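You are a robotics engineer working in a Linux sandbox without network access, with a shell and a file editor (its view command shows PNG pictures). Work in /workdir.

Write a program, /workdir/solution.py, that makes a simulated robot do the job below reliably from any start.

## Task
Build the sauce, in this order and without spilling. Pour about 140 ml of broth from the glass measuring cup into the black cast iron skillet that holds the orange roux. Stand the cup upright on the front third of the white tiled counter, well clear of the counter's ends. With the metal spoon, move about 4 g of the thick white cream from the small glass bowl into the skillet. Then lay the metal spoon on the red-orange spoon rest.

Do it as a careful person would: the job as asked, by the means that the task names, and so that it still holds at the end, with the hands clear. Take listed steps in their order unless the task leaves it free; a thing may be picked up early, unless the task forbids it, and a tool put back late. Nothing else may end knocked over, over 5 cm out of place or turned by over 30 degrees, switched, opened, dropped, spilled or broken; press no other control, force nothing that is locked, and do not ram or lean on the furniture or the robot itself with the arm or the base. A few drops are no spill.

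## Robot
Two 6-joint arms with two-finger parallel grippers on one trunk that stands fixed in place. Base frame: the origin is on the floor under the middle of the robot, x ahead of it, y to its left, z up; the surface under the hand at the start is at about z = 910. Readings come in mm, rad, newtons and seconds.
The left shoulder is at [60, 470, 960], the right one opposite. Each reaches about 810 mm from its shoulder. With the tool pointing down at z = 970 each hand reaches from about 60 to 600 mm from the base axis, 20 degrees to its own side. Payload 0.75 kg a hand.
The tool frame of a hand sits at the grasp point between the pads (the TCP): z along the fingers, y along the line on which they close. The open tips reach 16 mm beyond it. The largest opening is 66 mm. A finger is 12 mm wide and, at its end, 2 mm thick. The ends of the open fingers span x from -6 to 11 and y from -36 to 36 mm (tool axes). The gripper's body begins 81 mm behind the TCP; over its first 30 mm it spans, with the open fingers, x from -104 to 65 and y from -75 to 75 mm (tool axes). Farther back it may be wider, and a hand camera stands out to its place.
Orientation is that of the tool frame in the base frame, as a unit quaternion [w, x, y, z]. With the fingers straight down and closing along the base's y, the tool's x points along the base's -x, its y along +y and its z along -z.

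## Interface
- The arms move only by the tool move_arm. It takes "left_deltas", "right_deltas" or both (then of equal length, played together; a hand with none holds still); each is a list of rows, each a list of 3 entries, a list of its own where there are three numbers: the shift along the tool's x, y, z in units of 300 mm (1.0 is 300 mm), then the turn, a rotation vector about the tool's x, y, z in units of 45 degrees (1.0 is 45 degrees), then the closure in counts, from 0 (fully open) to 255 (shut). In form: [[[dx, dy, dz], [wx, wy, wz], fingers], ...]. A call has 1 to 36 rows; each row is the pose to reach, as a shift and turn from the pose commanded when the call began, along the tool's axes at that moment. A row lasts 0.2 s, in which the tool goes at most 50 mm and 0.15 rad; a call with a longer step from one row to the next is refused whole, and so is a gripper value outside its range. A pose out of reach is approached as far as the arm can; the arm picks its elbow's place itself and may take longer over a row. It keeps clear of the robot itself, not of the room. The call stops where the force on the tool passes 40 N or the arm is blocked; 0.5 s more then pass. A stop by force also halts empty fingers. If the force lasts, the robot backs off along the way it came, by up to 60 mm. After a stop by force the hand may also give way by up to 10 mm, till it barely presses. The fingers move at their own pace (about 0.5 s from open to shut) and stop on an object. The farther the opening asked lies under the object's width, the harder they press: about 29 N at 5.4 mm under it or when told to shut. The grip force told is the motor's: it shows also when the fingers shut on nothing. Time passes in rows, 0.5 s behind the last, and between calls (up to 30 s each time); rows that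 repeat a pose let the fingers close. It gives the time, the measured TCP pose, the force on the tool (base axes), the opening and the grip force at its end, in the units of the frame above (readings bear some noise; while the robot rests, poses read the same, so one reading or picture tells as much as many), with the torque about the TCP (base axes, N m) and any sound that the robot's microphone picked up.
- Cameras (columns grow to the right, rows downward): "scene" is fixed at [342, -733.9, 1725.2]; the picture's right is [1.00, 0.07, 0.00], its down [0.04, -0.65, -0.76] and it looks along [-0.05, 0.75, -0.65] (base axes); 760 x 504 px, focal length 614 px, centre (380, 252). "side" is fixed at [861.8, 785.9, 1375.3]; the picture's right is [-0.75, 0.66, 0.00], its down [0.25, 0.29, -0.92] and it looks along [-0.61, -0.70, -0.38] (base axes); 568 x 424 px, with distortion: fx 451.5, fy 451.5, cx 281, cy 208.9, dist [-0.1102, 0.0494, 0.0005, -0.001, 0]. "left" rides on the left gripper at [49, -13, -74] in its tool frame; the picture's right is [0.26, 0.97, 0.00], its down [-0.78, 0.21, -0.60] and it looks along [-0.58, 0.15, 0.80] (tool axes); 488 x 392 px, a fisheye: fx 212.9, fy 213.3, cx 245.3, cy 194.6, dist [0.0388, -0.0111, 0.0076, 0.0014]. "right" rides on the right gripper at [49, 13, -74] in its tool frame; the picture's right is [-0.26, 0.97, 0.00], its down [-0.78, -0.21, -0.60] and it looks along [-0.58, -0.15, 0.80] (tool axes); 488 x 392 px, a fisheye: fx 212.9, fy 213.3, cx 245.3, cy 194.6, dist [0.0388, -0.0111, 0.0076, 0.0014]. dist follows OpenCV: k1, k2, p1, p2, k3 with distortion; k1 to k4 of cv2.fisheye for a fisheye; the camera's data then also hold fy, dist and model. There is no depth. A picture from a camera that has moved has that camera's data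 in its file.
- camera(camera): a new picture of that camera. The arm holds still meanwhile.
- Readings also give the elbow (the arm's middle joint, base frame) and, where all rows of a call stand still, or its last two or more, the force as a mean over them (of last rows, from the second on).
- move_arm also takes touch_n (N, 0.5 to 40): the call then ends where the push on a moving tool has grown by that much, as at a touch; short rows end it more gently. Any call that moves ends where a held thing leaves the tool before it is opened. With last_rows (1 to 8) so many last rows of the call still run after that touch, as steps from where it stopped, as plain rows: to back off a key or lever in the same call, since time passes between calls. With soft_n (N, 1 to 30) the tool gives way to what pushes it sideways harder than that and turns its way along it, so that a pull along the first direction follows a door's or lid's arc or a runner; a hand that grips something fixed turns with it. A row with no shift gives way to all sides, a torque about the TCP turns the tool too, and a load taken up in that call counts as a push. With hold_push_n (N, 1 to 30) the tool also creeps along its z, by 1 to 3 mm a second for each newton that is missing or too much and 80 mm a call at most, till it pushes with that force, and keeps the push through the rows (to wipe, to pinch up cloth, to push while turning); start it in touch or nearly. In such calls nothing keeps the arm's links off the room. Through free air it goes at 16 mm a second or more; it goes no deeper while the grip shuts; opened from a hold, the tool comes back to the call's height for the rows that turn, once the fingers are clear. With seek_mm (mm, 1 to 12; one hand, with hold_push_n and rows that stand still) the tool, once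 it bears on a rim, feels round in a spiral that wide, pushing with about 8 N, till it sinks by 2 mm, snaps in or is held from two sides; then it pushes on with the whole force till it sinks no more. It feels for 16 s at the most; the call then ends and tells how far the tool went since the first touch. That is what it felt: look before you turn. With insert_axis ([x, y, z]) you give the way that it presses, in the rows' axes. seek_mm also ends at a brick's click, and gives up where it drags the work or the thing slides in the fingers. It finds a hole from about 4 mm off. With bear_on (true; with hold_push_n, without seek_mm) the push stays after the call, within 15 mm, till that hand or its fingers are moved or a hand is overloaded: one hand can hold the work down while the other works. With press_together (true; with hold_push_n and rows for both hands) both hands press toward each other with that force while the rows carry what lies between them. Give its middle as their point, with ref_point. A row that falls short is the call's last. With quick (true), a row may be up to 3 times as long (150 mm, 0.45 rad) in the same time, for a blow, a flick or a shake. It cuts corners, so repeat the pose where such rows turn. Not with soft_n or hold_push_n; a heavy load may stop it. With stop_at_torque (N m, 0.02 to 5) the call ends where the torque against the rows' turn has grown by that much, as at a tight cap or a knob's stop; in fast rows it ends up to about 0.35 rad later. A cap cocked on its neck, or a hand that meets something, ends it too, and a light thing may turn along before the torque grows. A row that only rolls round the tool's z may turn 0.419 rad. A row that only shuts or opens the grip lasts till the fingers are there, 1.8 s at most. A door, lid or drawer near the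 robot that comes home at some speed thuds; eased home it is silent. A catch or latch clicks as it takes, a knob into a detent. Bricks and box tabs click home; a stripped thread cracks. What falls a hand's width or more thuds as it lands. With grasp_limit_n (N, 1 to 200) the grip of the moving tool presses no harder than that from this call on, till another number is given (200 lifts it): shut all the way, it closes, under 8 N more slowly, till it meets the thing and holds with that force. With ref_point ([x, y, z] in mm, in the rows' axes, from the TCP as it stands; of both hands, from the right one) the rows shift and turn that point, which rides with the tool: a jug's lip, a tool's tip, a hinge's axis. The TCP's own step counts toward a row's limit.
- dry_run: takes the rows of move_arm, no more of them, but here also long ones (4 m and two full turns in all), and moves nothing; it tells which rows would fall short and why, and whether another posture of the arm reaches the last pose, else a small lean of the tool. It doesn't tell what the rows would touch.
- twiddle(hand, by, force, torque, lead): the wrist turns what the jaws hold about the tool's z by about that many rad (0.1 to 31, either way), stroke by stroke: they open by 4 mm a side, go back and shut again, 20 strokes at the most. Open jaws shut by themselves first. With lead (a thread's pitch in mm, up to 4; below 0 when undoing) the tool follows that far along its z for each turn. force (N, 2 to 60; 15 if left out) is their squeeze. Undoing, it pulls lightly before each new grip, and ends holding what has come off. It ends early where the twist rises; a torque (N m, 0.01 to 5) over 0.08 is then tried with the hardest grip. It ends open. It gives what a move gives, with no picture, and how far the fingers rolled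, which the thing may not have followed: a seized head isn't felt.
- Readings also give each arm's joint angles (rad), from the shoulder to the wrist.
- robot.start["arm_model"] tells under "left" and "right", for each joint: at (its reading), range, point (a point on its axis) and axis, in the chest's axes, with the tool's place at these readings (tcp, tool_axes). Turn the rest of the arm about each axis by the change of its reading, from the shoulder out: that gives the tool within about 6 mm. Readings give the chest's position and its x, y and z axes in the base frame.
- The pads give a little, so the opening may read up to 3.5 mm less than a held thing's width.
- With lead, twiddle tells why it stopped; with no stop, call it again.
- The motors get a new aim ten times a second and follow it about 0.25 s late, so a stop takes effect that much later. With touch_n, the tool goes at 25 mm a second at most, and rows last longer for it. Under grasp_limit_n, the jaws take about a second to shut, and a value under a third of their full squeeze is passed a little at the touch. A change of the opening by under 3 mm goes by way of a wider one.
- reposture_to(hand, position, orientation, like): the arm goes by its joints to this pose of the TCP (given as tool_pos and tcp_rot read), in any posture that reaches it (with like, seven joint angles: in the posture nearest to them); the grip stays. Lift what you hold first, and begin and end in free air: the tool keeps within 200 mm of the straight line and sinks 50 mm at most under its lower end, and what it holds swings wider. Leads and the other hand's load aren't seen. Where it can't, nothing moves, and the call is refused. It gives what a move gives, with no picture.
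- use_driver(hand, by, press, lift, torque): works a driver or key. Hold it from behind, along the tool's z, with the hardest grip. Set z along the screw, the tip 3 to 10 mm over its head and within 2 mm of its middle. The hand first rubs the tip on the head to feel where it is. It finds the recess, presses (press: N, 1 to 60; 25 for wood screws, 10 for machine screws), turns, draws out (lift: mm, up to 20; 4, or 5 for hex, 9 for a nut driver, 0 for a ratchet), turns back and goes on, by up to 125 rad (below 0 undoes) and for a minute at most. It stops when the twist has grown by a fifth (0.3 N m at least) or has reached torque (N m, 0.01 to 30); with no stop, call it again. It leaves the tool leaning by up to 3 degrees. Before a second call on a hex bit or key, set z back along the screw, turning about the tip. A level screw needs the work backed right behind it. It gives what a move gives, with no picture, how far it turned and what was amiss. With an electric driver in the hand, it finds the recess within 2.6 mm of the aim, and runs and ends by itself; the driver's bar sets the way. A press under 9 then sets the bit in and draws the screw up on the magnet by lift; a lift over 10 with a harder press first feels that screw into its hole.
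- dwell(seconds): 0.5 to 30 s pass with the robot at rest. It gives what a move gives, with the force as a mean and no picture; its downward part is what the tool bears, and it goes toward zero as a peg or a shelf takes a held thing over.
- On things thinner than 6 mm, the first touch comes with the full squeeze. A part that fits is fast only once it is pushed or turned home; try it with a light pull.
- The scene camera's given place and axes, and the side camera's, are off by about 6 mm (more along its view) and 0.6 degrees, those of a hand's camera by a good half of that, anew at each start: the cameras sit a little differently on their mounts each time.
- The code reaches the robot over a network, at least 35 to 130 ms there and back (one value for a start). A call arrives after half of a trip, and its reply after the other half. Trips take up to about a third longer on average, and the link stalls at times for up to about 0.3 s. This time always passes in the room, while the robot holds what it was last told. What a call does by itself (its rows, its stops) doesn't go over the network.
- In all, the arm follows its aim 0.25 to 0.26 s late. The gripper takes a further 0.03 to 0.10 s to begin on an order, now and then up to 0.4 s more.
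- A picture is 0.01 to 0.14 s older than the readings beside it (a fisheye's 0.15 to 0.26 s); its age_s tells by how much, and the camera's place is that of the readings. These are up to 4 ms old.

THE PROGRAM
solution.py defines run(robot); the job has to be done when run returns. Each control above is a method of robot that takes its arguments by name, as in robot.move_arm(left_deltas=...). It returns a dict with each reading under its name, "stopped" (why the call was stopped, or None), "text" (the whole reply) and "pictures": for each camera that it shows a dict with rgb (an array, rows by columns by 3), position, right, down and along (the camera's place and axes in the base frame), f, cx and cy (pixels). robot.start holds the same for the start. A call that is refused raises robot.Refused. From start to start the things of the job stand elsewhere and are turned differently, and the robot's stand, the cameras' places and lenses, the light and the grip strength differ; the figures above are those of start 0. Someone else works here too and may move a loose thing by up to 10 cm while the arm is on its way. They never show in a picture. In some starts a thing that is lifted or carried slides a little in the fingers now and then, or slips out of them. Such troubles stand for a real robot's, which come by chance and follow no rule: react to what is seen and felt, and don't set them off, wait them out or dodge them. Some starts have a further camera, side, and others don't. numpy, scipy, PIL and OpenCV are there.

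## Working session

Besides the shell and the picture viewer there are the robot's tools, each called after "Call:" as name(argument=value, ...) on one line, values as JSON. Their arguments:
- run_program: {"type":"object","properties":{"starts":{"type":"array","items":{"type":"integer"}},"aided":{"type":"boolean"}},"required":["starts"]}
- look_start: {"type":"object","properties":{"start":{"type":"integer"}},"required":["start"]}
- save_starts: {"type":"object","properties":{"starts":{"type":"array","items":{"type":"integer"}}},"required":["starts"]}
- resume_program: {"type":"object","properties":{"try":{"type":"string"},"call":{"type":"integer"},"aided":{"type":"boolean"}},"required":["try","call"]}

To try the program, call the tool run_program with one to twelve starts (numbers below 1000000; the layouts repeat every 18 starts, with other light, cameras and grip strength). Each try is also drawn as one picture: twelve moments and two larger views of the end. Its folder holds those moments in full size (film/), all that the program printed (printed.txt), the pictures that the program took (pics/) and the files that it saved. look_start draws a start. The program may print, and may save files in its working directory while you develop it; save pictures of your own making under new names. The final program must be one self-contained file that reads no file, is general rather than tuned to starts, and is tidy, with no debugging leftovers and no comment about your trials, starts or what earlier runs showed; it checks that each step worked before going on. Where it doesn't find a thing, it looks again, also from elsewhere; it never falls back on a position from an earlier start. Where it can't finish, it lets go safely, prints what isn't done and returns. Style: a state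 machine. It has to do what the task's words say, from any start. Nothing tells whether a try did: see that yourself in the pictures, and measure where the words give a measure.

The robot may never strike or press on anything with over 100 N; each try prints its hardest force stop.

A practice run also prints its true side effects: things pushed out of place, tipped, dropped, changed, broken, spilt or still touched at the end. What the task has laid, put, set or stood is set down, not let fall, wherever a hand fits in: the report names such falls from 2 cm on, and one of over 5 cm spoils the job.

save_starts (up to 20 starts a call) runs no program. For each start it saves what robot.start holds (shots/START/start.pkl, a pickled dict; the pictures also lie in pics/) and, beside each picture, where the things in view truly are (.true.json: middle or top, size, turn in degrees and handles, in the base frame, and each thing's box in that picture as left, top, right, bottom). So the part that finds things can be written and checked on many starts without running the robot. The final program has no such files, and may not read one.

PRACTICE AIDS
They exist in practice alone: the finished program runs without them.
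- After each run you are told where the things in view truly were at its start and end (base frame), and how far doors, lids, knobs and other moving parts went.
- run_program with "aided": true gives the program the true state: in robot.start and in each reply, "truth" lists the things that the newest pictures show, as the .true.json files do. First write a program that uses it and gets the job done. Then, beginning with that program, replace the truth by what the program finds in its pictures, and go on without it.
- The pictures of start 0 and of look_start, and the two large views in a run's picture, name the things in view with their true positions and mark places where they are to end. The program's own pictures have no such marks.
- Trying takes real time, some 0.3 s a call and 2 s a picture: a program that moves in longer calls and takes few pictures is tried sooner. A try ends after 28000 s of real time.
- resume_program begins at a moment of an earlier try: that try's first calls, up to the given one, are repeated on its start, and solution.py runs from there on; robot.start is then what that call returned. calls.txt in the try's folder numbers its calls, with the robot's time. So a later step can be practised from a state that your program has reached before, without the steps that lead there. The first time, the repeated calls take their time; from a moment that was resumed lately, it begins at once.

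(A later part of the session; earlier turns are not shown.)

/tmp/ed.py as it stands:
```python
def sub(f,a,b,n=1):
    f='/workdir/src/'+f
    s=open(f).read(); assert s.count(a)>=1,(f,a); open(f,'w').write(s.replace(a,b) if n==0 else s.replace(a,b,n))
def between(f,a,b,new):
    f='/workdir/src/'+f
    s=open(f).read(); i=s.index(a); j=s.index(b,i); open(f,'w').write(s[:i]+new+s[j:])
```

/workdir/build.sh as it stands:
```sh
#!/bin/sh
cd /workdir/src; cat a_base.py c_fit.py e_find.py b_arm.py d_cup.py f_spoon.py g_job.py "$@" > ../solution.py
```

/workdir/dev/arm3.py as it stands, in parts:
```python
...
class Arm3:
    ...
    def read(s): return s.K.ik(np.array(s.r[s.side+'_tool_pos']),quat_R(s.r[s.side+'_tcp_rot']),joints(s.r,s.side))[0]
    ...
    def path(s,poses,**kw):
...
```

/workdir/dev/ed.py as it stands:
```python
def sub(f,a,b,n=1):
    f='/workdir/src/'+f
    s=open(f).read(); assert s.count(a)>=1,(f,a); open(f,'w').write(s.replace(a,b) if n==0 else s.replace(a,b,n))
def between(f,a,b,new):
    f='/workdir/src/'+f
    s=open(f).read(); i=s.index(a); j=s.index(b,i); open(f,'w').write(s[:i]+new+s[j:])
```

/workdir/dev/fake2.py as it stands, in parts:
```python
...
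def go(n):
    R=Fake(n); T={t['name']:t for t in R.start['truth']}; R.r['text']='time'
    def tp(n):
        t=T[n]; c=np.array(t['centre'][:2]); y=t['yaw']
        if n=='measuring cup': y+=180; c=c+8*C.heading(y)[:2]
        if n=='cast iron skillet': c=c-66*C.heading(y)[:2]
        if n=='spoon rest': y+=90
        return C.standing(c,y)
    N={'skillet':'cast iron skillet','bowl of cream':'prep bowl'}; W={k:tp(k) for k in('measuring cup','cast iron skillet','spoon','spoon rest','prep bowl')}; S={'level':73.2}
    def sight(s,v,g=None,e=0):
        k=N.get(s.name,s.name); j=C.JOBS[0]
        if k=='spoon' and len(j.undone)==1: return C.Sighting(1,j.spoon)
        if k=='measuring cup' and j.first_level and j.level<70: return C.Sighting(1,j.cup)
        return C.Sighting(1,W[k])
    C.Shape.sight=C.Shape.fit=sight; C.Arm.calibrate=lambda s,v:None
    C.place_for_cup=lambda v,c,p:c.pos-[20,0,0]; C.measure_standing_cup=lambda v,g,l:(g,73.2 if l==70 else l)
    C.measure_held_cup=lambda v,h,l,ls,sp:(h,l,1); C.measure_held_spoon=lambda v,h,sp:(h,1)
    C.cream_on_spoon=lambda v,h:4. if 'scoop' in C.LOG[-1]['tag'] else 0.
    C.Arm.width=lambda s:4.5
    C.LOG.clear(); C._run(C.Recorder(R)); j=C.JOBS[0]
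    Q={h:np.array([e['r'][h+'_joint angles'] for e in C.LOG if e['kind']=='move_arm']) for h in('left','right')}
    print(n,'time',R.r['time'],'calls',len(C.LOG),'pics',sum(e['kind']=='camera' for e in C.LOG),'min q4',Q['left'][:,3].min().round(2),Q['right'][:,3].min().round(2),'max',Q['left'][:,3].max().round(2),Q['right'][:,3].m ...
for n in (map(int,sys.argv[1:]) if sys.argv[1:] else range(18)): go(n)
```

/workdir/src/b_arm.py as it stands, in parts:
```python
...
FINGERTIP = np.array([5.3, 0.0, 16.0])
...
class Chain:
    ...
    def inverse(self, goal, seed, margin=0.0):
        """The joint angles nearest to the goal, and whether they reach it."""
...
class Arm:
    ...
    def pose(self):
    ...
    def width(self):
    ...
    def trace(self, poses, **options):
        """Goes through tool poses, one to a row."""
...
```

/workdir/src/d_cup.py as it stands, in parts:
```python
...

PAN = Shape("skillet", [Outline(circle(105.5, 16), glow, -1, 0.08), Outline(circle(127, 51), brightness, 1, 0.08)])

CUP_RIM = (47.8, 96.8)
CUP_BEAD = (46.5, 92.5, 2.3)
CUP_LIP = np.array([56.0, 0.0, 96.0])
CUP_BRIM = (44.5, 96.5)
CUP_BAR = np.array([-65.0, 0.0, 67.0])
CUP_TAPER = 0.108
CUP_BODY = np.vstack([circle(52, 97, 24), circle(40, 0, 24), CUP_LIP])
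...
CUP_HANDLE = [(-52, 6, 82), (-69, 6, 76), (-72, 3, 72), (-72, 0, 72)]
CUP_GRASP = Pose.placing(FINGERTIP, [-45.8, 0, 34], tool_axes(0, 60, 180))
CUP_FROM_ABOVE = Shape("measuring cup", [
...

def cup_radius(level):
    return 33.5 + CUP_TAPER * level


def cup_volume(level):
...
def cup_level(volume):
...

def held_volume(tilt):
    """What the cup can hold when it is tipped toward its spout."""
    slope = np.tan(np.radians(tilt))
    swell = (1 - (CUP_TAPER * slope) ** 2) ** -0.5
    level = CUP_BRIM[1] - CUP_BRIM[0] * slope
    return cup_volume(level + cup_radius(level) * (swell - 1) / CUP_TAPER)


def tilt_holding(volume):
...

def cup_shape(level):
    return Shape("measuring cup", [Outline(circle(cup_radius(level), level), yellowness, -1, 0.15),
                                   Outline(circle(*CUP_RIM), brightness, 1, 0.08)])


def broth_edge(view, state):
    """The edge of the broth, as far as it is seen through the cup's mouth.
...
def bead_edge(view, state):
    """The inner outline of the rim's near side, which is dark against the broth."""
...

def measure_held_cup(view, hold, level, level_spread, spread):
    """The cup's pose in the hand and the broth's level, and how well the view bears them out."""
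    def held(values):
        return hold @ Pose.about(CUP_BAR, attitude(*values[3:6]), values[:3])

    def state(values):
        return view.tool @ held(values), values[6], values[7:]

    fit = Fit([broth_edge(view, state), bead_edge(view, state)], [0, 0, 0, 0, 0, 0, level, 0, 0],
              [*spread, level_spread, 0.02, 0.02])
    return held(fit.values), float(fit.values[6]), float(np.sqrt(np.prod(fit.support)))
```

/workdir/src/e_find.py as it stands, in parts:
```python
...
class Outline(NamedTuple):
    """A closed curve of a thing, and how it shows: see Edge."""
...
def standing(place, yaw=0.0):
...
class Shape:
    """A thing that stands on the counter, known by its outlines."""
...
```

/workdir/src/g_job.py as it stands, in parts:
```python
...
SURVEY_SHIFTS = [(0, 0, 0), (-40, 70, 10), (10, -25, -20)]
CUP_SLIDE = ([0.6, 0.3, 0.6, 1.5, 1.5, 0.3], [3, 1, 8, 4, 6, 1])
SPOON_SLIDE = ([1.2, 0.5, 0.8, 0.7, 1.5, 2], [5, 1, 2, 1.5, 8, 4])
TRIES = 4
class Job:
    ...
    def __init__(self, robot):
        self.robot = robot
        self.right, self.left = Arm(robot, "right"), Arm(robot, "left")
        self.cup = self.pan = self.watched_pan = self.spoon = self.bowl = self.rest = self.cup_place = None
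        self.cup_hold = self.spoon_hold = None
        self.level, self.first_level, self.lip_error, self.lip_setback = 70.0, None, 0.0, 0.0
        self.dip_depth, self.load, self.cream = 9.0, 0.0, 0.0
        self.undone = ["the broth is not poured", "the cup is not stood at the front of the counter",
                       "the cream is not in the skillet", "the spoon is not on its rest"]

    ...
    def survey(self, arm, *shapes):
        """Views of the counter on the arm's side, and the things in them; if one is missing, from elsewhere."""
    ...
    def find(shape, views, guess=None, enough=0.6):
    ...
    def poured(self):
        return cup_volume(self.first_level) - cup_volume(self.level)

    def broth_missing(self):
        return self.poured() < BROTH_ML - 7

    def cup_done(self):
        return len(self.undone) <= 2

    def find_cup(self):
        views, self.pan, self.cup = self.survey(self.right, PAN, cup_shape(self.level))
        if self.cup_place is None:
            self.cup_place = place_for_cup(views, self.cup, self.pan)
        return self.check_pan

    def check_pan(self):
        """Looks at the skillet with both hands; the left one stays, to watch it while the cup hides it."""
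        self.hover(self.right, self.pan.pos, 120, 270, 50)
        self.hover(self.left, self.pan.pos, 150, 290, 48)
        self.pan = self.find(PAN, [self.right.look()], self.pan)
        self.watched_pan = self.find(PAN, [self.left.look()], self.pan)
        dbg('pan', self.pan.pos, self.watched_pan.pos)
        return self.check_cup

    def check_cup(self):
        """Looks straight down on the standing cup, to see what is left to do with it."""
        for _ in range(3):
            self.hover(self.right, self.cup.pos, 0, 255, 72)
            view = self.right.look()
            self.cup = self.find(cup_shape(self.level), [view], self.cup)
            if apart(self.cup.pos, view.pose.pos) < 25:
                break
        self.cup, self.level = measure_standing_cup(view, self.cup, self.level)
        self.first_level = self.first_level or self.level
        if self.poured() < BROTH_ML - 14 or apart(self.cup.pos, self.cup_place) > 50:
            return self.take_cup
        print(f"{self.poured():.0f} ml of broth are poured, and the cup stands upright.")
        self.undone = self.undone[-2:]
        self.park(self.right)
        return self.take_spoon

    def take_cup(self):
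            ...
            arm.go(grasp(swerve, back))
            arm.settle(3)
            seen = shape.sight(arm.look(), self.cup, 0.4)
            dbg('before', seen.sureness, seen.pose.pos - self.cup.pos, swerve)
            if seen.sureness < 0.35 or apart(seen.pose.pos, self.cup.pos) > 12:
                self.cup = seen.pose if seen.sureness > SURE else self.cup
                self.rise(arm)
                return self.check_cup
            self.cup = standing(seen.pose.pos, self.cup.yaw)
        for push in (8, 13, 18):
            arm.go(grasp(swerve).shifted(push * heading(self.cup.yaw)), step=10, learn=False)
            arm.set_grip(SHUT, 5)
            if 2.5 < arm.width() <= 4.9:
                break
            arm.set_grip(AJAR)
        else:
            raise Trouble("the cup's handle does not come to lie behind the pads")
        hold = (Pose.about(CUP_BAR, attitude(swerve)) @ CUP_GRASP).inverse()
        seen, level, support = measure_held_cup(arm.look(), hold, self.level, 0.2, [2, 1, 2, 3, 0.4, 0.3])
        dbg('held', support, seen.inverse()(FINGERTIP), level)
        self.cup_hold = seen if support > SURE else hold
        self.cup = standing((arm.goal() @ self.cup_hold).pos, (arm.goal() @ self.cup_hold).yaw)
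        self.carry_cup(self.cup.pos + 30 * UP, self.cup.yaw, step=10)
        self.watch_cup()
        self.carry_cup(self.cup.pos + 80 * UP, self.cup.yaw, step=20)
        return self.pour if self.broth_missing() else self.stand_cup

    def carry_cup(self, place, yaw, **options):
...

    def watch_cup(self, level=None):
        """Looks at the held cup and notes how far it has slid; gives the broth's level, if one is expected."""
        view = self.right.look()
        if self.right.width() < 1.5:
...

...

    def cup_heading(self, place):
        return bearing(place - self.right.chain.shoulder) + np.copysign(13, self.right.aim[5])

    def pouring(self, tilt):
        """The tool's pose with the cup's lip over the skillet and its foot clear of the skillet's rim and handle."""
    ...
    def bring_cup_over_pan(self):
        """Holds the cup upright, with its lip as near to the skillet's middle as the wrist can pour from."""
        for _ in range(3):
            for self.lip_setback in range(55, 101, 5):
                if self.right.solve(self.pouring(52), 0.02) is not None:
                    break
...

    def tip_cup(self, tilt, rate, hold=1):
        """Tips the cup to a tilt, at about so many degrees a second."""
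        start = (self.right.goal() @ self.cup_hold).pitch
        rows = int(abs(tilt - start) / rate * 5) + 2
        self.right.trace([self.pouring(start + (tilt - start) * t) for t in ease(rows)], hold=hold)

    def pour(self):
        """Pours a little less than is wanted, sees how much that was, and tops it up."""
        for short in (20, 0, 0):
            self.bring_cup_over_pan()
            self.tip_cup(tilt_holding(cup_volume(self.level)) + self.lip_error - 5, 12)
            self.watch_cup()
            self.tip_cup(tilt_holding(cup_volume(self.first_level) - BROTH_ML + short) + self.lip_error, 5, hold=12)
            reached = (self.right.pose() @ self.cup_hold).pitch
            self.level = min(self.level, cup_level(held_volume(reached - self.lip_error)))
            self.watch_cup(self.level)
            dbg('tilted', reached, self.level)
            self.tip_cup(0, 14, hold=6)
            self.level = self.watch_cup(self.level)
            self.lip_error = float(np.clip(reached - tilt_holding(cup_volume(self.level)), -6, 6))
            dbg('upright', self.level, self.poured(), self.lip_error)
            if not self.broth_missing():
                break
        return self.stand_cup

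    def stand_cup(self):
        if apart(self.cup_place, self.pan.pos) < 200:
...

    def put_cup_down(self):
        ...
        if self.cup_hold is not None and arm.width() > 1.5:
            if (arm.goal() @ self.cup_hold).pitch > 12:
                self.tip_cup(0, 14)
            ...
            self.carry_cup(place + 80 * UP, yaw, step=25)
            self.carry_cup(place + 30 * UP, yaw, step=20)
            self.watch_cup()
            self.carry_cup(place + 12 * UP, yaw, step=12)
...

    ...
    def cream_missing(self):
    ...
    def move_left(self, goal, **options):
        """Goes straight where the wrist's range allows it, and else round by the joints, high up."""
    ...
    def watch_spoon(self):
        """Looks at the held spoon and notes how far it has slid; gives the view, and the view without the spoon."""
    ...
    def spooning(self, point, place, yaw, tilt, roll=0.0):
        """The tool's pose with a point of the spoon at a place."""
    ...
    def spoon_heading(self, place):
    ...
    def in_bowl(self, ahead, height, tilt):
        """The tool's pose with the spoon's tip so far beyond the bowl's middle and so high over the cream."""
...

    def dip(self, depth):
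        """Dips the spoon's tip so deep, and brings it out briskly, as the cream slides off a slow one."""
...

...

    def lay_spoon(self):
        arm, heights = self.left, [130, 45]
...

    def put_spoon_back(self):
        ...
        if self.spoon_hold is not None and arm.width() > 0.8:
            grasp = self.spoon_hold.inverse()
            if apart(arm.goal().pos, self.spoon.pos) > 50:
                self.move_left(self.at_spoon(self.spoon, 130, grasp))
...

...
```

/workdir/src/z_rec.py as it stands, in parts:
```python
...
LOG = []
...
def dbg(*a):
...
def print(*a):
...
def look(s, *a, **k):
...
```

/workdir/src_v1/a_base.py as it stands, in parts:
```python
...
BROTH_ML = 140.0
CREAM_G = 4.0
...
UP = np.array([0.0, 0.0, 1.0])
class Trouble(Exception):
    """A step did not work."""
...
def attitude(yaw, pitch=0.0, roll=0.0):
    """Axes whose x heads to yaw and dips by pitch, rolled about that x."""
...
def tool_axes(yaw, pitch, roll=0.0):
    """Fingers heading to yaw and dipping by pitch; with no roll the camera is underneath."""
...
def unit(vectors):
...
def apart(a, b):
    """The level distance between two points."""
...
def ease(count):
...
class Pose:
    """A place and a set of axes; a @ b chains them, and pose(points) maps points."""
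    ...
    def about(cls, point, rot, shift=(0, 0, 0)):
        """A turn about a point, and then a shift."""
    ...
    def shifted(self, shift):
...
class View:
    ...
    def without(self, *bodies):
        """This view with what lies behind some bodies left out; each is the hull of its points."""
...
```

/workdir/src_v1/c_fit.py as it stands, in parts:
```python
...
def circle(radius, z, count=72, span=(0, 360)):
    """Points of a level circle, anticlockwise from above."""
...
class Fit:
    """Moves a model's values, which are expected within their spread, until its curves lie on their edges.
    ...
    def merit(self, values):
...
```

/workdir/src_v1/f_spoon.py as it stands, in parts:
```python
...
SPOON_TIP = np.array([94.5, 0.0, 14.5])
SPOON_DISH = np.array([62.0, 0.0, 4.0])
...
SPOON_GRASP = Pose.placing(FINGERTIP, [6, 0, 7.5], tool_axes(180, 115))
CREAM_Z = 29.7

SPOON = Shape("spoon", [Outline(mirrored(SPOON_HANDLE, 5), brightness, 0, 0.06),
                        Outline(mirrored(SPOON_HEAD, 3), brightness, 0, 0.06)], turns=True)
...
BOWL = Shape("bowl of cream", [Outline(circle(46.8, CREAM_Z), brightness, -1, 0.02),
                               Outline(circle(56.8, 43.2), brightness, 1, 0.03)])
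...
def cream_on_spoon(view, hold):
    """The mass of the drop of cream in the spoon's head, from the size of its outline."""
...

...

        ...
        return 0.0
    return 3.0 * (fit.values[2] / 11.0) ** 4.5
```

View /workdir/dev/m1.png

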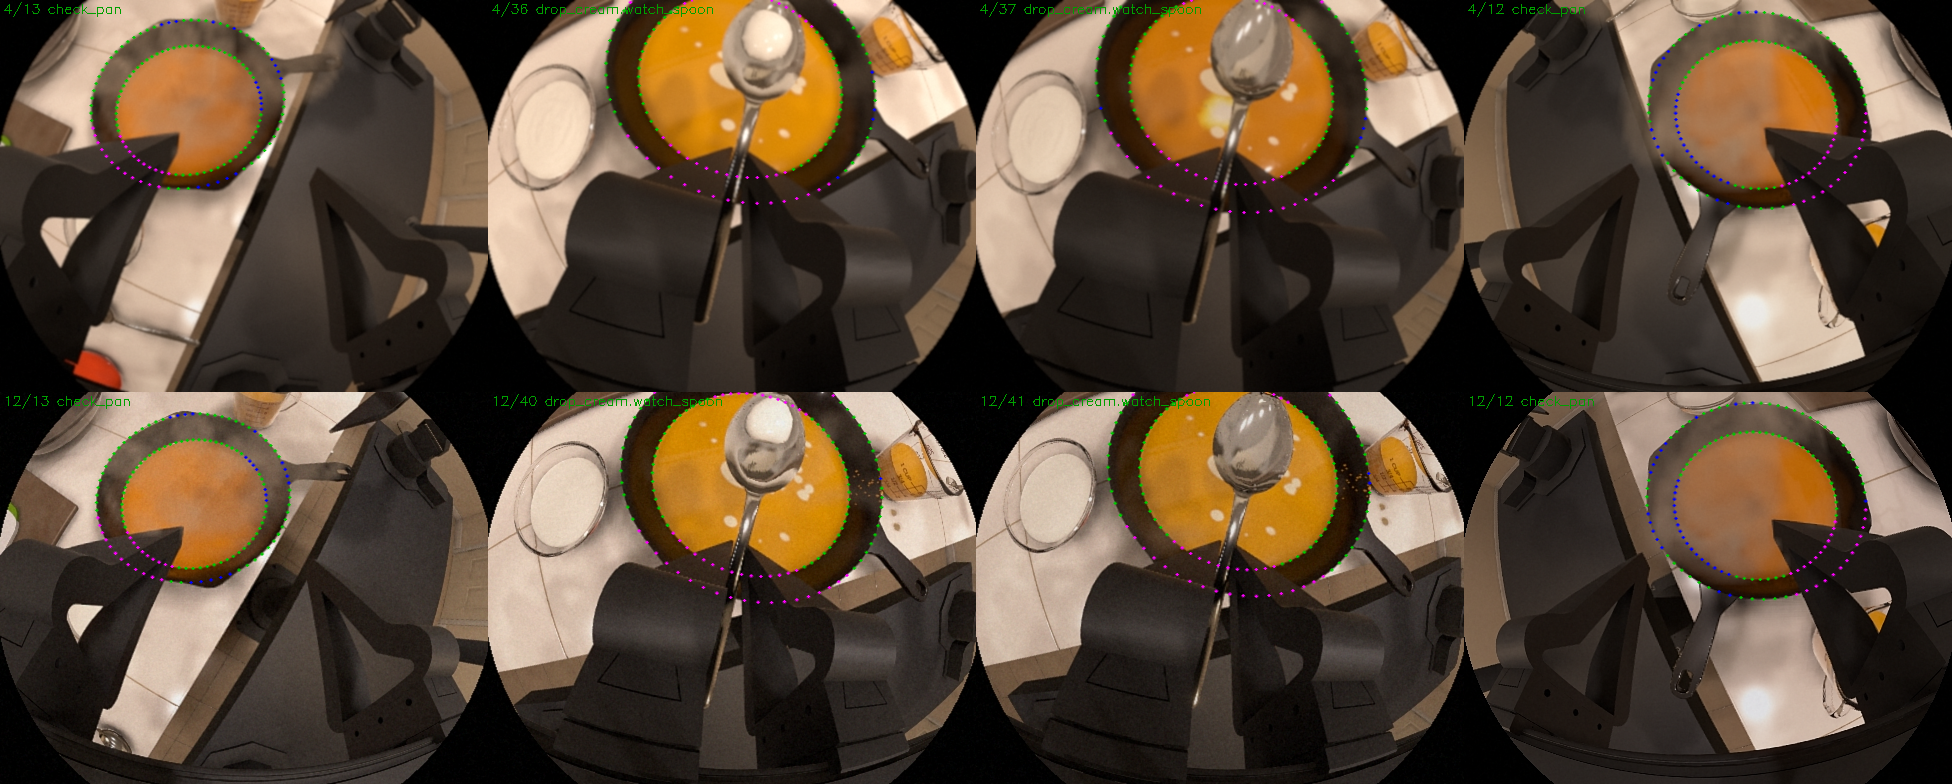

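```bash
cd /workdir; python - <<'E'
import sys; sys.path.insert(0,'dev')
from ed import *
sub('d_cup.py','''PAN = Shape("skillet", [Outline(circle(105.5, 16), glow, -1, 0.08), Outline(circle(127, 51), brightness, 1, 0.08)])

''','')
sub('d_cup.py','[-65.0, 0.0, 67.0]','[-65.0, 0.0, 68.0]')
sub('d_cup.py','[-45.8, 0, 34], tool_axes(0, 60, 180)','[-46.2, 0, 40], tool_axes(0, 56, 180)')
sub('d_cup.py','''def cup_radius(level):''','''class HeldCup(NamedTuple):
    merit: float
    support: float
    hold: Pose
    level: float


def pan_shape(broth):
    """The skillet with so much broth on its roux."""
    return Shape("skillet", [Outline(circle(105.3 + broth / 70, 13.8 + broth / 45), glow, -1, 0.08),
                             Outline(circle(127, 51), brightness, 1, 0.08)])


def cup_radius(level):''')
between('d_cup.py','def measure_held_cup','\n\n\n# ---' if False else '    return held(fit.values), float','''def measure_held_cup(view, hold, level, level_spread, pivot, spread):
    """The cup's pose in the hand and the broth's level, if the cup may have slid so far and turned about a pivot."""
    def held(values):
        return hold @ Pose.about(pivot, attitude(*values[3:6]), values[:3])

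    def state(values):
        return view.tool @ held(values), values[6], values[7:]

    fit = Fit([broth_edge(view, state), bead_edge(view, state)], [0, 0, 0, 0, 0, 0, level, 0, 0],
              [*spread, level_spread, 0.015, 0.015])
    return HeldCup(fit.merit(fit.values), float(np.sqrt(np.prod(fit.support))), held(fit.values), float(fit.values[6]))


def track_held_cup(view, hold, level, level_spread):
    """The held cup as a view shows it; a far slide is believed only if it fits clearly better than a small one."""
    near = measure_held_cup(view, hold, level, level_spread, CUP_BAR, [0.6, 0.3, 0.8, 1.5, 1.5, 0.3])
    far = measure_held_cup(view, hold, level, level_spread, [-50, 0, 50], [1.5, 0.5, 4, 2, 7, 0.5])
    return far if far.merit > near.merit + 6 else near
@@''')
s=open('src/d_cup.py').read(); s=s[:s.index('@@')]; open('src/d_cup.py','w').write(s)

g='g_job.py'
sub(g,'CUP_SLIDE = ([0.6, 0.3, 0.6, 1.5, 1.5, 0.3], [3, 1, 8, 4, 6, 1])\n','')
between(g,'        self.cup = self.pan = self.watched_pan','        self.undone = [','''        self.cup = self.pan = self.left_pan = self.spoon = self.bowl = self.rest = self.cup_place = None
        self.cup_hold = self.spoon_hold = self.first_level = self.dip_z = None
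        self.level, self.lip_setback, self.load, self.cream = 70.0, 0.0, 0.0, 0.0
''')
sub(g,'''        return cup_volume(self.first_level) - cup_volume(self.level)''','''        return cup_volume(self.first_level or self.level) - cup_volume(self.level)''')
between(g,'    def broth_missing','    def cup_done','''    def broth_missing(self):
        return self.poured() < 0.92 * BROTH_ML

''')
sub(g,'self.survey(self.right, PAN, cup_shape','self.survey(self.right, pan_shape(self.poured()), cup_shape')
between(g,'        self.pan = self.find(PAN, [self.right.look()]','        return self.check_cup','''        self.pan = self.find(pan_shape(self.poured()), [self.right.look()], self.pan)
        self.left_pan = self.find(pan_shape(self.poured()), [self.left.look()], self.pan)
        dbg('pan', self.pan.pos, self.left_pan.pos)
''')
sub(g,"        if self.poured() < BROTH_ML - 14 or apart","        dbg('standing', self.cup.pos, self.cup.yaw, self.level, self.poured())\n        if self.broth_missing() or apart")
sub(g,"self.cup = standing(seen.pose.pos, self.cup.yaw)","self.cup = Pose(seen.pose.pos, self.cup.rot)")
between(g,"        seen, level, support = measure_held_cup(arm.look()","        return self.pour if",'''        seen = measure_held_cup(arm.look(), hold, self.level, 0.2, CUP_BAR, [2, 1, 2, 3, 0.4, 0.3])
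        dbg('held', seen.support, seen.hold.inverse()(FINGERTIP), seen.level)
        self.cup_hold = seen.hold if seen.support > 0.42 else hold
        self.cup = standing((arm.goal() @ self.cup_hold).pos, (arm.goal() @ self.cup_hold).yaw)
        self.carry_cup(self.cup.pos + 30 * UP, self.cup.yaw, step=10)
        self.watch_cup()
        if abs((CUP_GRASP @ self.cup_hold).pitch) > 8:
            raise Trouble("the cup hangs askew in the fingers")
        self.carry_cup(self.cup.pos + 80 * UP, self.cup.yaw, step=20)
''')
between(g,"    def watch_cup","    def cup_heading",'''    def watch_cup(self, level_spread=0.5):
        """Looks at the held cup, notes how far it has slid, and gives the broth's level."""
        view = self.right.look()
        if self.right.width() < 1.5:
            raise Trouble("the cup has slipped out of the fingers")
        seen = track_held_cup(view, self.cup_hold, self.level, level_spread)
        dbg('watch', seen.support, self.right.width(), seen.hold.inverse()(FINGERTIP), (view.tool @ seen.hold).pitch, (CUP_GRASP @ seen.hold).pitch, self.level, seen.level)
        if seen.support < 0.42:
            return self.level
        self.cup_hold = seen.hold
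        return seen.level

    def watch_pan(self):
        """Takes note if the skillet has been moved since the left hand last saw it."""
        view = self.left.look().without((self.right.pose() @ self.cup_hold)(CUP_BODY))
        before, self.left_pan = self.left_pan, self.find(pan_shape(self.poured()), [view], self.left_pan)
        shift = (self.left_pan.pos - before.pos) * [1, 1, 0]
        dbg('pan shift', shift)
        self.pan = self.pan.shifted(shift)
        return np.linalg.norm(shift) > 8

    def cup_tilt(self):
        return (self.right.goal() @ self.cup_hold).pitch

''')
sub(g,'range(55, 101, 5)','range(55, 86, 5)')
sub(g,'self.pouring(52), 0.02','self.pouring(50), 0.02')
sub(g,'        start = (self.right.goal() @ self.cup_hold).pitch\n','        start = self.cup_tilt()\n')
sub(g,'            if (arm.goal() @ self.cup_hold).pitch > 12:','            if self.cup_tilt() > 12:')
between(g,"    def pour(self)","    def stand_cup",'''    def pour(self):
        """Pours most of the broth at once and the rest in small steps, reading the level after each."""
        self.bring_cup_over_pan()
        self.tip_cup(tilt_holding(cup_volume(self.level)) - 5, 12)
        self.watch_cup()
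        tilt, hold = tilt_holding(cup_volume(self.first_level) - BROTH_ML + 30), 8
        for _ in range(12):
            self.tip_cup(tilt, 6, hold)
            reached = (self.right.pose() @ self.cup_hold).pitch
            self.level = min(self.level, cup_level(held_volume(reached)))
            self.level = self.watch_cup(3)
            missing = BROTH_ML - self.poured()
            dbg('tilted', tilt, reached, self.level, self.poured())
            if missing < 4:
                break
            tilt, hold = self.cup_tilt() + max(0.3, missing / 12), 3
        self.tip_cup(0, 14)
        return self.stand_cup

''')
sub(g,'''            self.carry_cup(place + 30 * UP, yaw, step=20)
            self.watch_cup()''','''            self.carry_cup(place + 30 * UP, yaw, step=20)
            self.watch_cup(1)''')
between(g,"    def dip(self, depth)","    def lay_spoon",'''    def tip_height(self):
        return (self.left.pose() @ self.spoon_hold)(SPOON_TIP)[2]

    def dip(self):
        """Dips the spoon's tip to the height dip_z, and brings it out briskly, as the cream slides off a slow one."""
        arm = self.left
        arm.go(self.in_bowl(17, 16, 30), about=self.spoon_hold(SPOON_TIP))
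        _, around = self.watch_spoon()
        seen = BOWL.fit(around, self.bowl, 0.25)
        dbg('bowl', seen.sureness, seen.pose.pos - self.bowl.pos)
        if seen.sureness < 0.35:
            arm.go(self.in_bowl(17, 110, 0), about=self.spoon_hold(SPOON_TIP))
            return False
        self.bowl = seen.pose
        surface = self.bowl.pos[2] + CREAM_Z
        self.dip_z = float(np.clip(self.dip_z or surface - 7, surface - 16, surface))
        depth = aim = surface - self.dip_z
        arm.trace([self.in_bowl(17 + 3 * t, 16 - (16 + aim) * t, 30) for t in ease(6)], learn=False)
        for _ in range(2):
            short = self.tip_height() - self.dip_z
            if short > 0.6:
                aim += min(short, 3)
                arm.trace([self.in_bowl(20, -aim, 30)], learn=False)
        dbg('dipped', self.dip_z, self.tip_height(), surface)
        self.dip_z = self.tip_height()
        arm.trace([self.in_bowl(26, 27 - depth, 14)] + [self.in_bowl(28, height, -5) for height in (40, 62, 84, 104)],
                  hold=0, learn=False, quick=True)
        arm.go(self.in_bowl(28, 114, -14), about=self.spoon_hold(SPOON_TIP), hold=3)
        return True

    def scoop(self):
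        """Dips the spoon, each time deeper or less deep, until it bears the cream that is missing."""
        wanted, dipped = CREAM_G - self.cream, False
        self.move_left(self.in_bowl(28, 114, -14))
        for attempt in range(8):
            view, around = self.watch_spoon()
            self.load = cream_on_spoon(view, self.spoon_hold)
            dbg('load', self.load)
            if dipped and abs(self.load - wanted) < 0.5 + 0.08 * attempt:
                return self.drop_cream
            if dipped:
                self.dip_z += float(np.clip((self.load - wanted) / GRAMS_PER_MM, -3.5, 3.5))
            before, self.bowl = self.bowl, self.find(BOWL, [around], self.bowl, 0.4)
            if apart(before.pos, self.bowl.pos) > 20:
                self.left.go(self.in_bowl(28, 114, -14))
            dipped = self.dip()
        raise Trouble("the spoon does not take up the right amount of cream")

    def carry_spoon(self, place, tilt, roll=0.0, **options):
        """Brings the spoon's head over a place on the counter."""
        goal = self.spooning(SPOON_DISH, place + 115 * UP, self.spoon_heading(place) - 0.4 * roll, tilt, roll)
        self.left.go(goal, about=self.spoon_hold(SPOON_DISH), swivel=0.13, **options)

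    def empty_spoon(self, place):
        """Rolls the spoon on its side over a place until the cream has dropped off."""
        for _ in range(3):
            self.carry_spoon(place, 0, 90, hold=16)
            self.carry_spoon(place, -5)
            self.load = cream_on_spoon(self.watch_spoon()[0], self.spoon_hold)
            if self.load < 0.5:
                return
        raise Trouble("the cream does not leave the spoon")

    def drop_cream(self):
        for _ in range(3):
            before = self.left_pan.pos
            place = before - 42 * unit((before - self.left.chain.shoulder) * [1, 1, 0])
            self.carry_spoon(place, -8)
            view, around = self.watch_spoon()
            self.left_pan = self.find(pan_shape(self.poured()), [around], self.left_pan, 0.3)
            dbg('pan', self.left_pan.pos - before)
            if apart(before, self.left_pan.pos) < 20:
                break
        else:
            raise Trouble("the skillet does not stay where it was seen")
        self.load = cream_on_spoon(view, self.spoon_hold) or self.load
        dbg('load', self.load)
        self.cream += self.load
        self.empty_spoon(place)
        if self.cream_missing():
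            return self.scoop
        print(f"{self.cream:.1f} g of cream are in the skillet.")
        self.undone = self.undone[-1:]
        return self.lay_spoon

''')
sub(g,'''            grasp = self.spoon_hold.inverse()
            if apart''','''            if self.load > 0.5:
                self.load = 0.0
                self.carry_spoon(self.bowl.pos, -8)
                self.empty_spoon(self.bowl.pos)
            grasp = self.spoon_hold.inverse()
            if apart''')
sub('f_spoon.py','CREAM_Z = 29.7\n','CREAM_Z = 29.7\nGRAMS_PER_MM = 0.9\n')
sub('f_spoon.py','return 3.0 * (fit','return 3.1 * (fit')
E
sed -i 's/c+8\*C.heading/c+17*C.heading/; s/C.measure_held_cup=lambda v,h,l,ls,sp:(h,l,1)/C.measure_held_cup=lambda v,h,l,ls,p,sp:C.HeldCup(1,1,h,l)/' dev/fake2.py
python - <<'E'
s=open('/workdir/dev/fake2.py').read()
s=s.replace("C.cream_on_spoon=lambda v,h:4. if 'scoop' in C.LOG[-1]['tag'] else 0.","C.cream_on_spoon=lambda v,h:0. if 'empty' in C.LOG[-1]['tag'] else 4.")
s=s.replace("print(n,'time'","print(n,'setback',j.lip_setback,'time'")
open('/workdir/dev/fake2.py','w').write(s)
E
./build.sh z_rec.py && python dev/fake2.py 2>&1 | grep -v "are poured\|are in\|is built"; grep tilted /tmp/debug.txt | tail -8
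```

```text
0 setback 55 time 157.4 calls 109 pics 39 min q4 0.85 0.86 max 2.45 2.33
1 setback 55 time 148.8 calls 106 pics 39 min q4 0.85 0.86 max 2.38 2.33
2 setback 65 time 158.6 calls 109 pics 39 min q4 0.85 0.66 max 2.25 2.21
3 setback 55 time 149.8 calls 106 pics 39 min q4 0.86 0.86 max 2.29 2.3
4 setback 55 time 150.2 calls 106 pics 39 min q4 0.86 0.86 max 2.47 2.33
5 setback 55 time 150.4 calls 106 pics 39 min q4 0.85 0.86 max 2.09 2.5
6 setback 55 time 147.2 calls 104 pics 39 min q4 0.85 0.86 max 2.44 2.43
7 setback 55 time 157.2 calls 109 pics 39 min q4 0.85 0.86 max 2.45 2.33
8 setback 55 time 157.6 calls 109 pics 39 min q4 0.86 0.86 max 2.49 2.33
9 setback 65 time 160.0 calls 109 pics 39 min q4 0.86 0.66 max 2.25 2.21
10 setback 55 time 151.4 calls 108 pics 39 min q4 0.85 0.86 max 1.96 2.3
11 setback 65 time 165.6 calls 110 pics 39 min q4 0.86 0.66 max 2.42 2.21
12 setback 85 time 157.2 calls 110 pics 39 min q4 0.86 0.6 max 2.27 2.1
13 setback 55 time 157.4 calls 109 pics 39 min q4 0.85 0.74 max 2.29 2.21
14 setback 55 time 159.4 calls 110 pics 39 min q4 0.85 0.74 max 2.29 2.21
15 setback 55 time 148.6 calls 106 pics 39 min q4 0.85 0.86 max 2.24 2.33
16 setback 55 time 149.0 calls 104 pics 39 min q4 0.79 0.86 max 2.18 2.43
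17 setback 55 time 150.6 calls 106 pics 39 min q4 0.85 0.86 max 2.5 2.5
tilted 46.75 46.75 51.59 109.97
tilted 49.26 49.24 47.69 128.43
tilted 50.22 50.2 46.09 135.92
tilted 50.56 50.54 45.51 138.62
tilted 46.75 46.75 51.58 110.0
tilted 49.25 49.24 47.69 128.46
tilted 50.21 50.2 46.09 135.94
tilted 50.55 50.54 45.51 138.62
```

```bash
cd /workdir; python - <<'E'
import sys; sys.path.insert(0,'dev')
from ed import *
sub('d_cup.py','CUP_BRIM = (44.5, 96.5)','CUP_BRIM = (46.0, 96.5)')
between('d_cup.py','def held_volume','def cup_shape','''def level_kept(tilt):
    """The level at which the broth stops running when the cup is tipped toward its spout."""
    return CUP_BRIM[1] - CUP_BRIM[0] * np.tan(np.radians(tilt))


def tilt_keeping(level):
    return float(np.degrees(np.arctan2(CUP_BRIM[1] - level, CUP_BRIM[0])))


''')
g='g_job.py'
sub(g,'tilt_holding(cup_volume(self.level)) - 5','tilt_keeping(self.level) - 5')
sub(g,'tilt_holding(cup_volume(self.first_level) - BROTH_ML + 30), 8','tilt_keeping(cup_level(cup_volume(self.first_level) - BROTH_ML + 22)), 8')
sub(g,'cup_level(held_volume(reached))','level_kept(reached)')
sub(g,'self.pouring(50), 0.02','self.pouring(49), 0.02')
E
./build.sh z_rec.py && python dev/fake2.py 2 12 2>&1 | grep -v "are poured\|are in\|is built"; grep tilted /tmp/debug.txt | tail -4
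```

```text
2 setback 55 time 156.8 calls 107 pics 38 min q4 0.85 0.67 max 2.25 2.21
12 setback 80 time 155.4 calls 108 pics 38 min q4 0.86 0.67 max 2.27 2.1
tilted 47.84 47.82 45.73 137.6
tilted 45.37 45.36 49.92 117.91
tilted 47.21 47.19 46.84 132.45
tilted 47.84 47.82 45.73 137.6
```

Call:
run_program(starts=[1,3,5,9,12,16], aided=true)

```text
start 1: the program ran to its end; ended at 178 s after 106 calls; force stops 0; side effects: none; picture: runs/031_start1/film.png
truly, at the start (base frame, mm): measuring cup middle [370.0, -210.0, 959.0], turned -135.0 degrees; cast iron skillet middle [315.0, -35.0, 935.0], turned -135.0 degrees; front counter top [350.0, -120.0, 910.0], turned -90.0 degrees; spoon middle [368.0, 381.0, 919.0], turned -3.0 degrees; prep bowl middle [380.0, 210.0, 932.0], turned -90.0 degrees; spoon rest middle [373.0, 498.0, 917.0], turned 90.0 degrees; roasted chilli middle [546.0, -441.0, 938.0], turned -52.0 degrees; roasted chilli middle [543.0, -546.0, 938.0], turned 50.0 degrees; roasted chilli middle [616.0, -461.0, 939.0], turned -110.0 degrees; roasted chilli middle [609.0, -575.0, 938.0], turned 125.0 degrees; wooden board middle [615.0, -565.0, 919.0], turned -89.0 degrees; sausage half slice middle [656.0, 362.0, 935.0], turned -178.0 degrees; top drawer middle [455.0, 430.0, 780.0], slid to 0.0 (shut 0.0, open 475.0); sausage slice middle [645.0, 427.0, 935.0], turned -23.0 degrees; shrimp piece middle [670.0, 295.0, 936.0], turned 179.0 degrees; roasted chilli middle [684.0, -439.0, 936.0], turned -78.0 degrees
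truly, at the end (base frame, mm): measuring cup middle [344.0, -210.0, 959.0], turned -123.0 degrees; cast iron skillet middle [315.0, -35.0, 935.0], turned -135.0 degrees; front counter top [350.0, -120.0, 910.0], turned -90.0 degrees; spoon middle [381.0, 498.0, 926.0], turned -180.0 degrees; prep bowl middle [380.0, 210.0, 932.0], turned -90.0 degrees; spoon rest middle [373.0, 498.0, 917.0], turned 90.0 degrees; roasted chilli middle [546.0, -441.0, 938.0], turned -52.0 degrees; roasted chilli middle [543.0, -546.0, 938.0], turned 50.0 degrees; roasted chilli middle [616.0, -461.0, 939.0], turned -110.0 degrees; roasted chilli middle [609.0, -575.0, 938.0], turned 125.0 degrees; wooden board middle [615.0, -565.0, 919.0], turned -89.0 degrees; top drawer middle [455.0, 430.0, 780.0], slid to 0.0 (shut 0.0, open 475.0); sausage slice middle [645.0, 427.0, 935.0], turned -23.0 degrees
truly, parts that move: top drawer slides from 0 (shut) to 475 (open) mm: 0 at the start, 0 to 0 on the way, 0 at the end; cooker dial turns from 0 (shut) to 120 (open) degrees: 0 at the start, 0 to 0 on the way, 0 at the end; second drawer slides from 0 (shut) to 475 (open) mm: 0 at the start, 0 to 0 on the way, 0 at the end
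144 ml of broth are poured, and the cup stands upright.
4.2 g of cream are in the skillet.
The sauce is built.
wall 765 began 18:35:19

start 3: the program ran to its end; ended at 271 s after 198 calls; force stops 0; side effects: broth cup tipped; spilled 298 ml or g; something was spilt; picture: runs/031_start3/film.png
truly, at the start (base frame, mm): measuring cup middle [420.0, -260.0, 959.0], turned -135.0 degrees; cast iron skillet middle [365.0, -85.0, 935.0], turned -135.0 degrees; front counter top [400.0, -170.0, 910.0], turned -90.0 degrees; spoon middle [447.0, 331.0, 919.0], turned -166.0 degrees; prep bowl middle [430.0, 160.0, 932.0], turned -90.0 degrees; spoon rest middle [410.0, 435.0, 917.0], turned -90.0 degrees; roasted chilli middle [596.0, -491.0, 938.0], turned -52.0 degrees; roasted chilli middle [593.0, -596.0, 938.0], turned 50.0 degrees; roasted chilli middle [666.0, -511.0, 939.0], turned -110.0 degrees; roasted chilli middle [659.0, -625.0, 938.0], turned 125.0 degrees
truly, at the end (base frame, mm): measuring cup middle [443.0, -396.0, 945.0], turned -59.0 degrees; cast iron skillet middle [365.0, -85.0, 935.0], turned -135.0 degrees; front counter top [400.0, -170.0, 910.0], turned -90.0 degrees; spoon middle [447.0, 331.0, 919.0], turned -166.0 degrees; prep bowl middle [430.0, 160.0, 932.0], turned -90.0 degrees; spoon rest middle [410.0, 435.0, 917.0], turned -90.0 degrees; roasted chilli middle [596.0, -491.0, 938.0], turned -52.0 degrees; cooker dial middle [718.0, -274.0, 977.0], turned to 0.0 degrees (shut 0.0, open 120.0); roasted chilli middle [666.0, -511.0, 939.0], turned -110.0 degrees; roasted chilli middle [593.0, -596.0, 938.0], turned 50.0 degrees
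truly, parts that move: top drawer slides from 0 (shut) to 475 (open) mm: 0 at the start, 0 to 0 on the way, 0 at the end; stove oven dial turns from 0 (shut) to 260 (open) degrees: 0 at the start, 0 to 0 on the way, 0 at the end; cooker dial turns from 0 (shut) to 120 (open) degrees: 0 at the start, 0 to 0 on the way, 0 at the end
pour: the right arm was stopped (stopped in row 1 (right hand): the held thing left the tool; the commanded pose is now the measured one)
survey: the measuring cup is not seen
survey: the measuring cup is not seen
survey: the measuring cup is not seen
find_cup: looking again on the right has not helped
survey: the measuring cup is not seen
survey: the measuring cup is not seen
survey: the measuring cup is not seen
find_cup: looking again on the right has not helped
survey: the measuring cup is not seen
survey: the measuring cup is not seen
survey: the measuring cup is not seen
find_cup: looking again on the right has not helped
survey: the measuring cup is not seen
survey: the measuring cup is not seen
survey: the measuring cup is not seen
find_cup: looking again on the right has not helped
Not done: the broth is not poured; the cup is not stood at the front of the counter; the cream is not in the skillet; the spoon is not on its rest.
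wall 1073 began 18:35:26

start 5: the program ran to its end; ended at 232 s after 135 calls; force stops 0; side effects: none; picture: runs/031_start5/film.png
truly, at the start (base frame, mm): measuring cup middle [370.0, -310.0, 959.0], turned -135.0 degrees; cast iron skillet middle [315.0, -135.0, 935.0], turned -135.0 degrees; front counter top [350.0, -220.0, 910.0], turned -90.0 degrees; spoon middle [346.0, 224.0, 919.0], turned 4.0 degrees; prep bowl middle [380.0, 110.0, 932.0], turned -90.0 degrees; spoon rest middle [308.0, 370.0, 917.0], turned 82.0 degrees
truly, at the end (base frame, mm): measuring cup middle [341.0, -305.0, 959.0], turned -136.0 degrees; cast iron skillet middle [315.0, -135.0, 935.0], turned -135.0 degrees; front counter top [350.0, -220.0, 910.0], turned -90.0 degrees; spoon middle [313.0, 369.0, 926.0], turned 172.0 degrees; prep bowl middle [380.0, 110.0, 932.0], turned -90.0 degrees; spoon rest middle [308.0, 370.0, 917.0], turned 82.0 degrees; roasted chilli middle [546.0, -541.0, 938.0], turned -52.0 degrees; stove oven dial middle [262.0, 685.0, 833.0], turned to 0.0 degrees (shut 0.0, open 260.0); roasted chilli middle [543.0, -646.0, 938.0], turned 50.0 degrees; burner grate middle [430.0, 765.0, 909.0], turned -90.0 degrees; roasted chilli middle [616.0, -561.0, 939.0], turned -110.0 degrees; top drawer middle [456.0, 330.0, 780.0], slid to 0.0 (shut 0.0, open 475.0); sausage slice middle [645.0, 326.0, 935.0], turned -23.0 degrees; roasted chilli middle [609.0, -675.0, 938.0], turned 125.0 degrees
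truly, parts that move: top drawer slides from 0 (shut) to 475 (open) mm: 0 at the start, 0 to 0 on the way, 0 at the end; stove oven dial turns from 0 (shut) to 260 (open) degrees: 0 at the start, 0 to 0 on the way, 0 at the end; cooker dial turns from 0 (shut) to 120 (open) degrees: 0 at the start, 0 to 0 on the way, 0 at the end; second drawer slides from 0 (shut) to 475 (open) mm: 0 at the start, 0 to 0 on the way, 0 at the end
138 ml of broth are poured, and the cup stands upright.
3.5 g of cream are in the skillet.
The sauce is built.
wall 984 began 18:35:25

start 9: the program ran to its end; ended at 302 s after 197 calls; force stops 0; side effects: none; picture: runs/031_start9/film.png
truly, at the start (base frame, mm): measuring cup middle [370.0, -160.0, 959.0], turned -135.0 degrees; cast iron skillet middle [315.0, 15.0, 935.0], turned -135.0 degrees; front counter top [350.0, -70.0, 910.0], turned -90.0 degrees; spoon middle [319.0, 386.0, 919.0], turned -162.0 degrees; prep bowl middle [380.0, 260.0, 932.0], turned -90.0 degrees; spoon rest middle [370.0, 557.0, 917.0], turned 128.0 degrees; roasted chilli middle [543.0, -496.0, 938.0], turned 50.0 degrees; roasted chilli middle [546.0, -391.0, 938.0], turned -52.0 degrees; roasted chilli middle [609.0, -525.0, 938.0], turned 125.0 degrees; roasted chilli middle [616.0, -411.0, 939.0], turned -110.0 degrees; wooden board middle [615.0, -515.0, 919.0], turned -89.0 degrees; roasted chilli middle [678.0, -512.0, 937.0], turned 68.0 degrees; shrimp piece middle [670.0, 345.0, 936.0], turned 179.0 degrees; shrimp piece middle [674.0, 292.0, 935.0], turned -102.0 degrees; sausage half slice middle [656.0, 412.0, 935.0], turned -178.0 degrees
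truly, at the end (base frame, mm): measuring cup middle [332.0, -154.0, 959.0], turned -143.0 degrees; cast iron skillet middle [315.0, 15.0, 935.0], turned -135.0 degrees; front counter top [350.0, -70.0, 910.0], turned -90.0 degrees; spoon middle [319.0, 386.0, 919.0], turned -162.0 degrees; prep bowl middle [380.0, 260.0, 932.0], turned -90.0 degrees; spoon rest middle [370.0, 557.0, 917.0], turned 128.0 degrees; roasted chilli middle [546.0, -391.0, 938.0], turned -52.0 degrees; cooker dial middle [668.0, -174.0, 977.0], turned to 0.0 degrees (shut 0.0, open 120.0); roasted chilli middle [616.0, -411.0, 939.0], turned -110.0 degrees; roasted chilli middle [543.0, -496.0, 938.0], turned 50.0 degrees
truly, parts that move: cooker dial turns from 0 (shut) to 120 (open) degrees: 0 at the start, 0 to 0 on the way, 0 at the end; top drawer slides from 0 (shut) to 475 (open) mm: 0 at the start, 0 to 0 on the way, 0 at the end
check_cup: the measuring cup is not seen
survey: the measuring cup is not seen
survey: the skillet is not seen
check_cup: the measuring cup is not seen
survey: the measuring cup is not seen
survey: the skillet is not seen
check_cup: the measuring cup is not seen
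survey: the measuring cup is not seen
survey: the skillet is not seen
check_cup: the measuring cup is not seen
Not done: the broth is not poured; the cup is not stood at the front of the counter; the cream is not in the skillet; the spoon is not on its rest.
wall 968 began 18:36:20

start 12: the program ran to its end; ended at 221 s after 131 calls; force stops 0; side effects: none; picture: runs/031_start12/film.png
truly, at the start (base frame, mm): measuring cup middle [420.0, -160.0, 959.0], turned -135.0 degrees; cast iron skillet middle [365.0, 15.0, 935.0], turned -135.0 degrees; front counter top [400.0, -70.0, 910.0], turned -90.0 degrees; spoon middle [386.0, 420.0, 919.0], turned 165.0 degrees; prep bowl middle [430.0, 260.0, 932.0], turned -90.0 degrees; spoon rest middle [410.0, 535.0, 917.0], turned -90.0 degrees; roasted chilli middle [593.0, -496.0, 938.0], turned 50.0 degrees; roasted chilli middle [596.0, -391.0, 938.0], turned -52.0 degrees; roasted chilli middle [659.0, -525.0, 938.0], turned 125.0 degrees; roasted chilli middle [666.0, -411.0, 939.0], turned -110.0 degrees; wooden board middle [665.0, -515.0, 919.0], turned -89.0 degrees; top drawer middle [505.0, 480.0, 780.0], slid to 0.0 (shut 0.0, open 475.0)
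truly, at the end (base frame, mm): measuring cup middle [388.0, -161.0, 959.0], turned -123.0 degrees; cast iron skillet middle [365.0, 15.0, 935.0], turned -135.0 degrees; front counter top [400.0, -70.0, 910.0], turned -90.0 degrees; spoon middle [408.0, 535.0, 923.0], turned 0.0 degrees; prep bowl middle [430.0, 260.0, 932.0], turned -90.0 degrees; spoon rest middle [410.0, 535.0, 917.0], turned -90.0 degrees; roasted chilli middle [593.0, -496.0, 938.0], turned 50.0 degrees; roasted chilli middle [596.0, -391.0, 938.0], turned -52.0 degrees; roasted chilli middle [659.0, -525.0, 938.0], turned 125.0 degrees
truly, parts that move: top drawer slides from 0 (shut) to 475 (open) mm: 0 at the start, 0 to 0 on the way, 0 at the end; cooker dial turns from 0 (shut) to 120 (open) degrees: 0 at the start, 0 to 0 on the way, 0 at the end; stove oven dial turns from 0 (shut) to 260 (open) degrees: 0 at the start, 0 to 0 on the way, 0 at the end
141 ml of broth are poured, and the cup stands upright.
4.7 g of cream are in the skillet.
The sauce is built.
wall 903 began 18:36:16

start 16: the program ran to its end; ended at 197 s after 119 calls; force stops 0; side effects: none; picture: runs/031_start16/film.png
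truly, at the start (base frame, mm): measuring cup middle [420.0, -360.0, 959.0], turned -135.0 degrees; cast iron skillet middle [365.0, -185.0, 935.0], turned -135.0 degrees; front counter top [400.0, -270.0, 910.0], turned -90.0 degrees; spoon middle [364.0, 165.0, 919.0], turned -7.0 degrees; prep bowl middle [430.0, 60.0, 932.0], turned -90.0 degrees; spoon rest middle [410.0, 335.0, 917.0], turned -90.0 degrees
truly, at the end (base frame, mm): measuring cup middle [381.0, -353.0, 959.0], turned -145.0 degrees; cast iron skillet middle [365.0, -185.0, 935.0], turned -135.0 degrees; front counter top [400.0, -270.0, 910.0], turned -90.0 degrees; spoon middle [407.0, 335.0, 923.0], turned 0.0 degrees; prep bowl middle [430.0, 60.0, 932.0], turned -90.0 degrees; spoon rest middle [410.0, 335.0, 917.0], turned -90.0 degrees; roasted chilli middle [596.0, -591.0, 938.0], turned -52.0 degrees; burner grate middle [480.0, 715.0, 909.0], turned -90.0 degrees; roasted chilli middle [593.0, -696.0, 938.0], turned 50.0 degrees
truly, parts that move: stove oven dial turns from 0 (shut) to 260 (open) degrees: 0 at the start, 0 to 0 on the way, 0 at the end; top drawer slides from 0 (shut) to 475 (open) mm: 0 at the start, 0 to 0 on the way, 0 at the end; cooker dial turns from 0 (shut) to 120 (open) degrees: 0 at the start, 0 to 0 on the way, 0 at the end
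146 ml of broth are poured, and the cup stands upright.
4.3 g of cream are in the skillet.
The sauce is built.
wall 902 began 18:35:25
```

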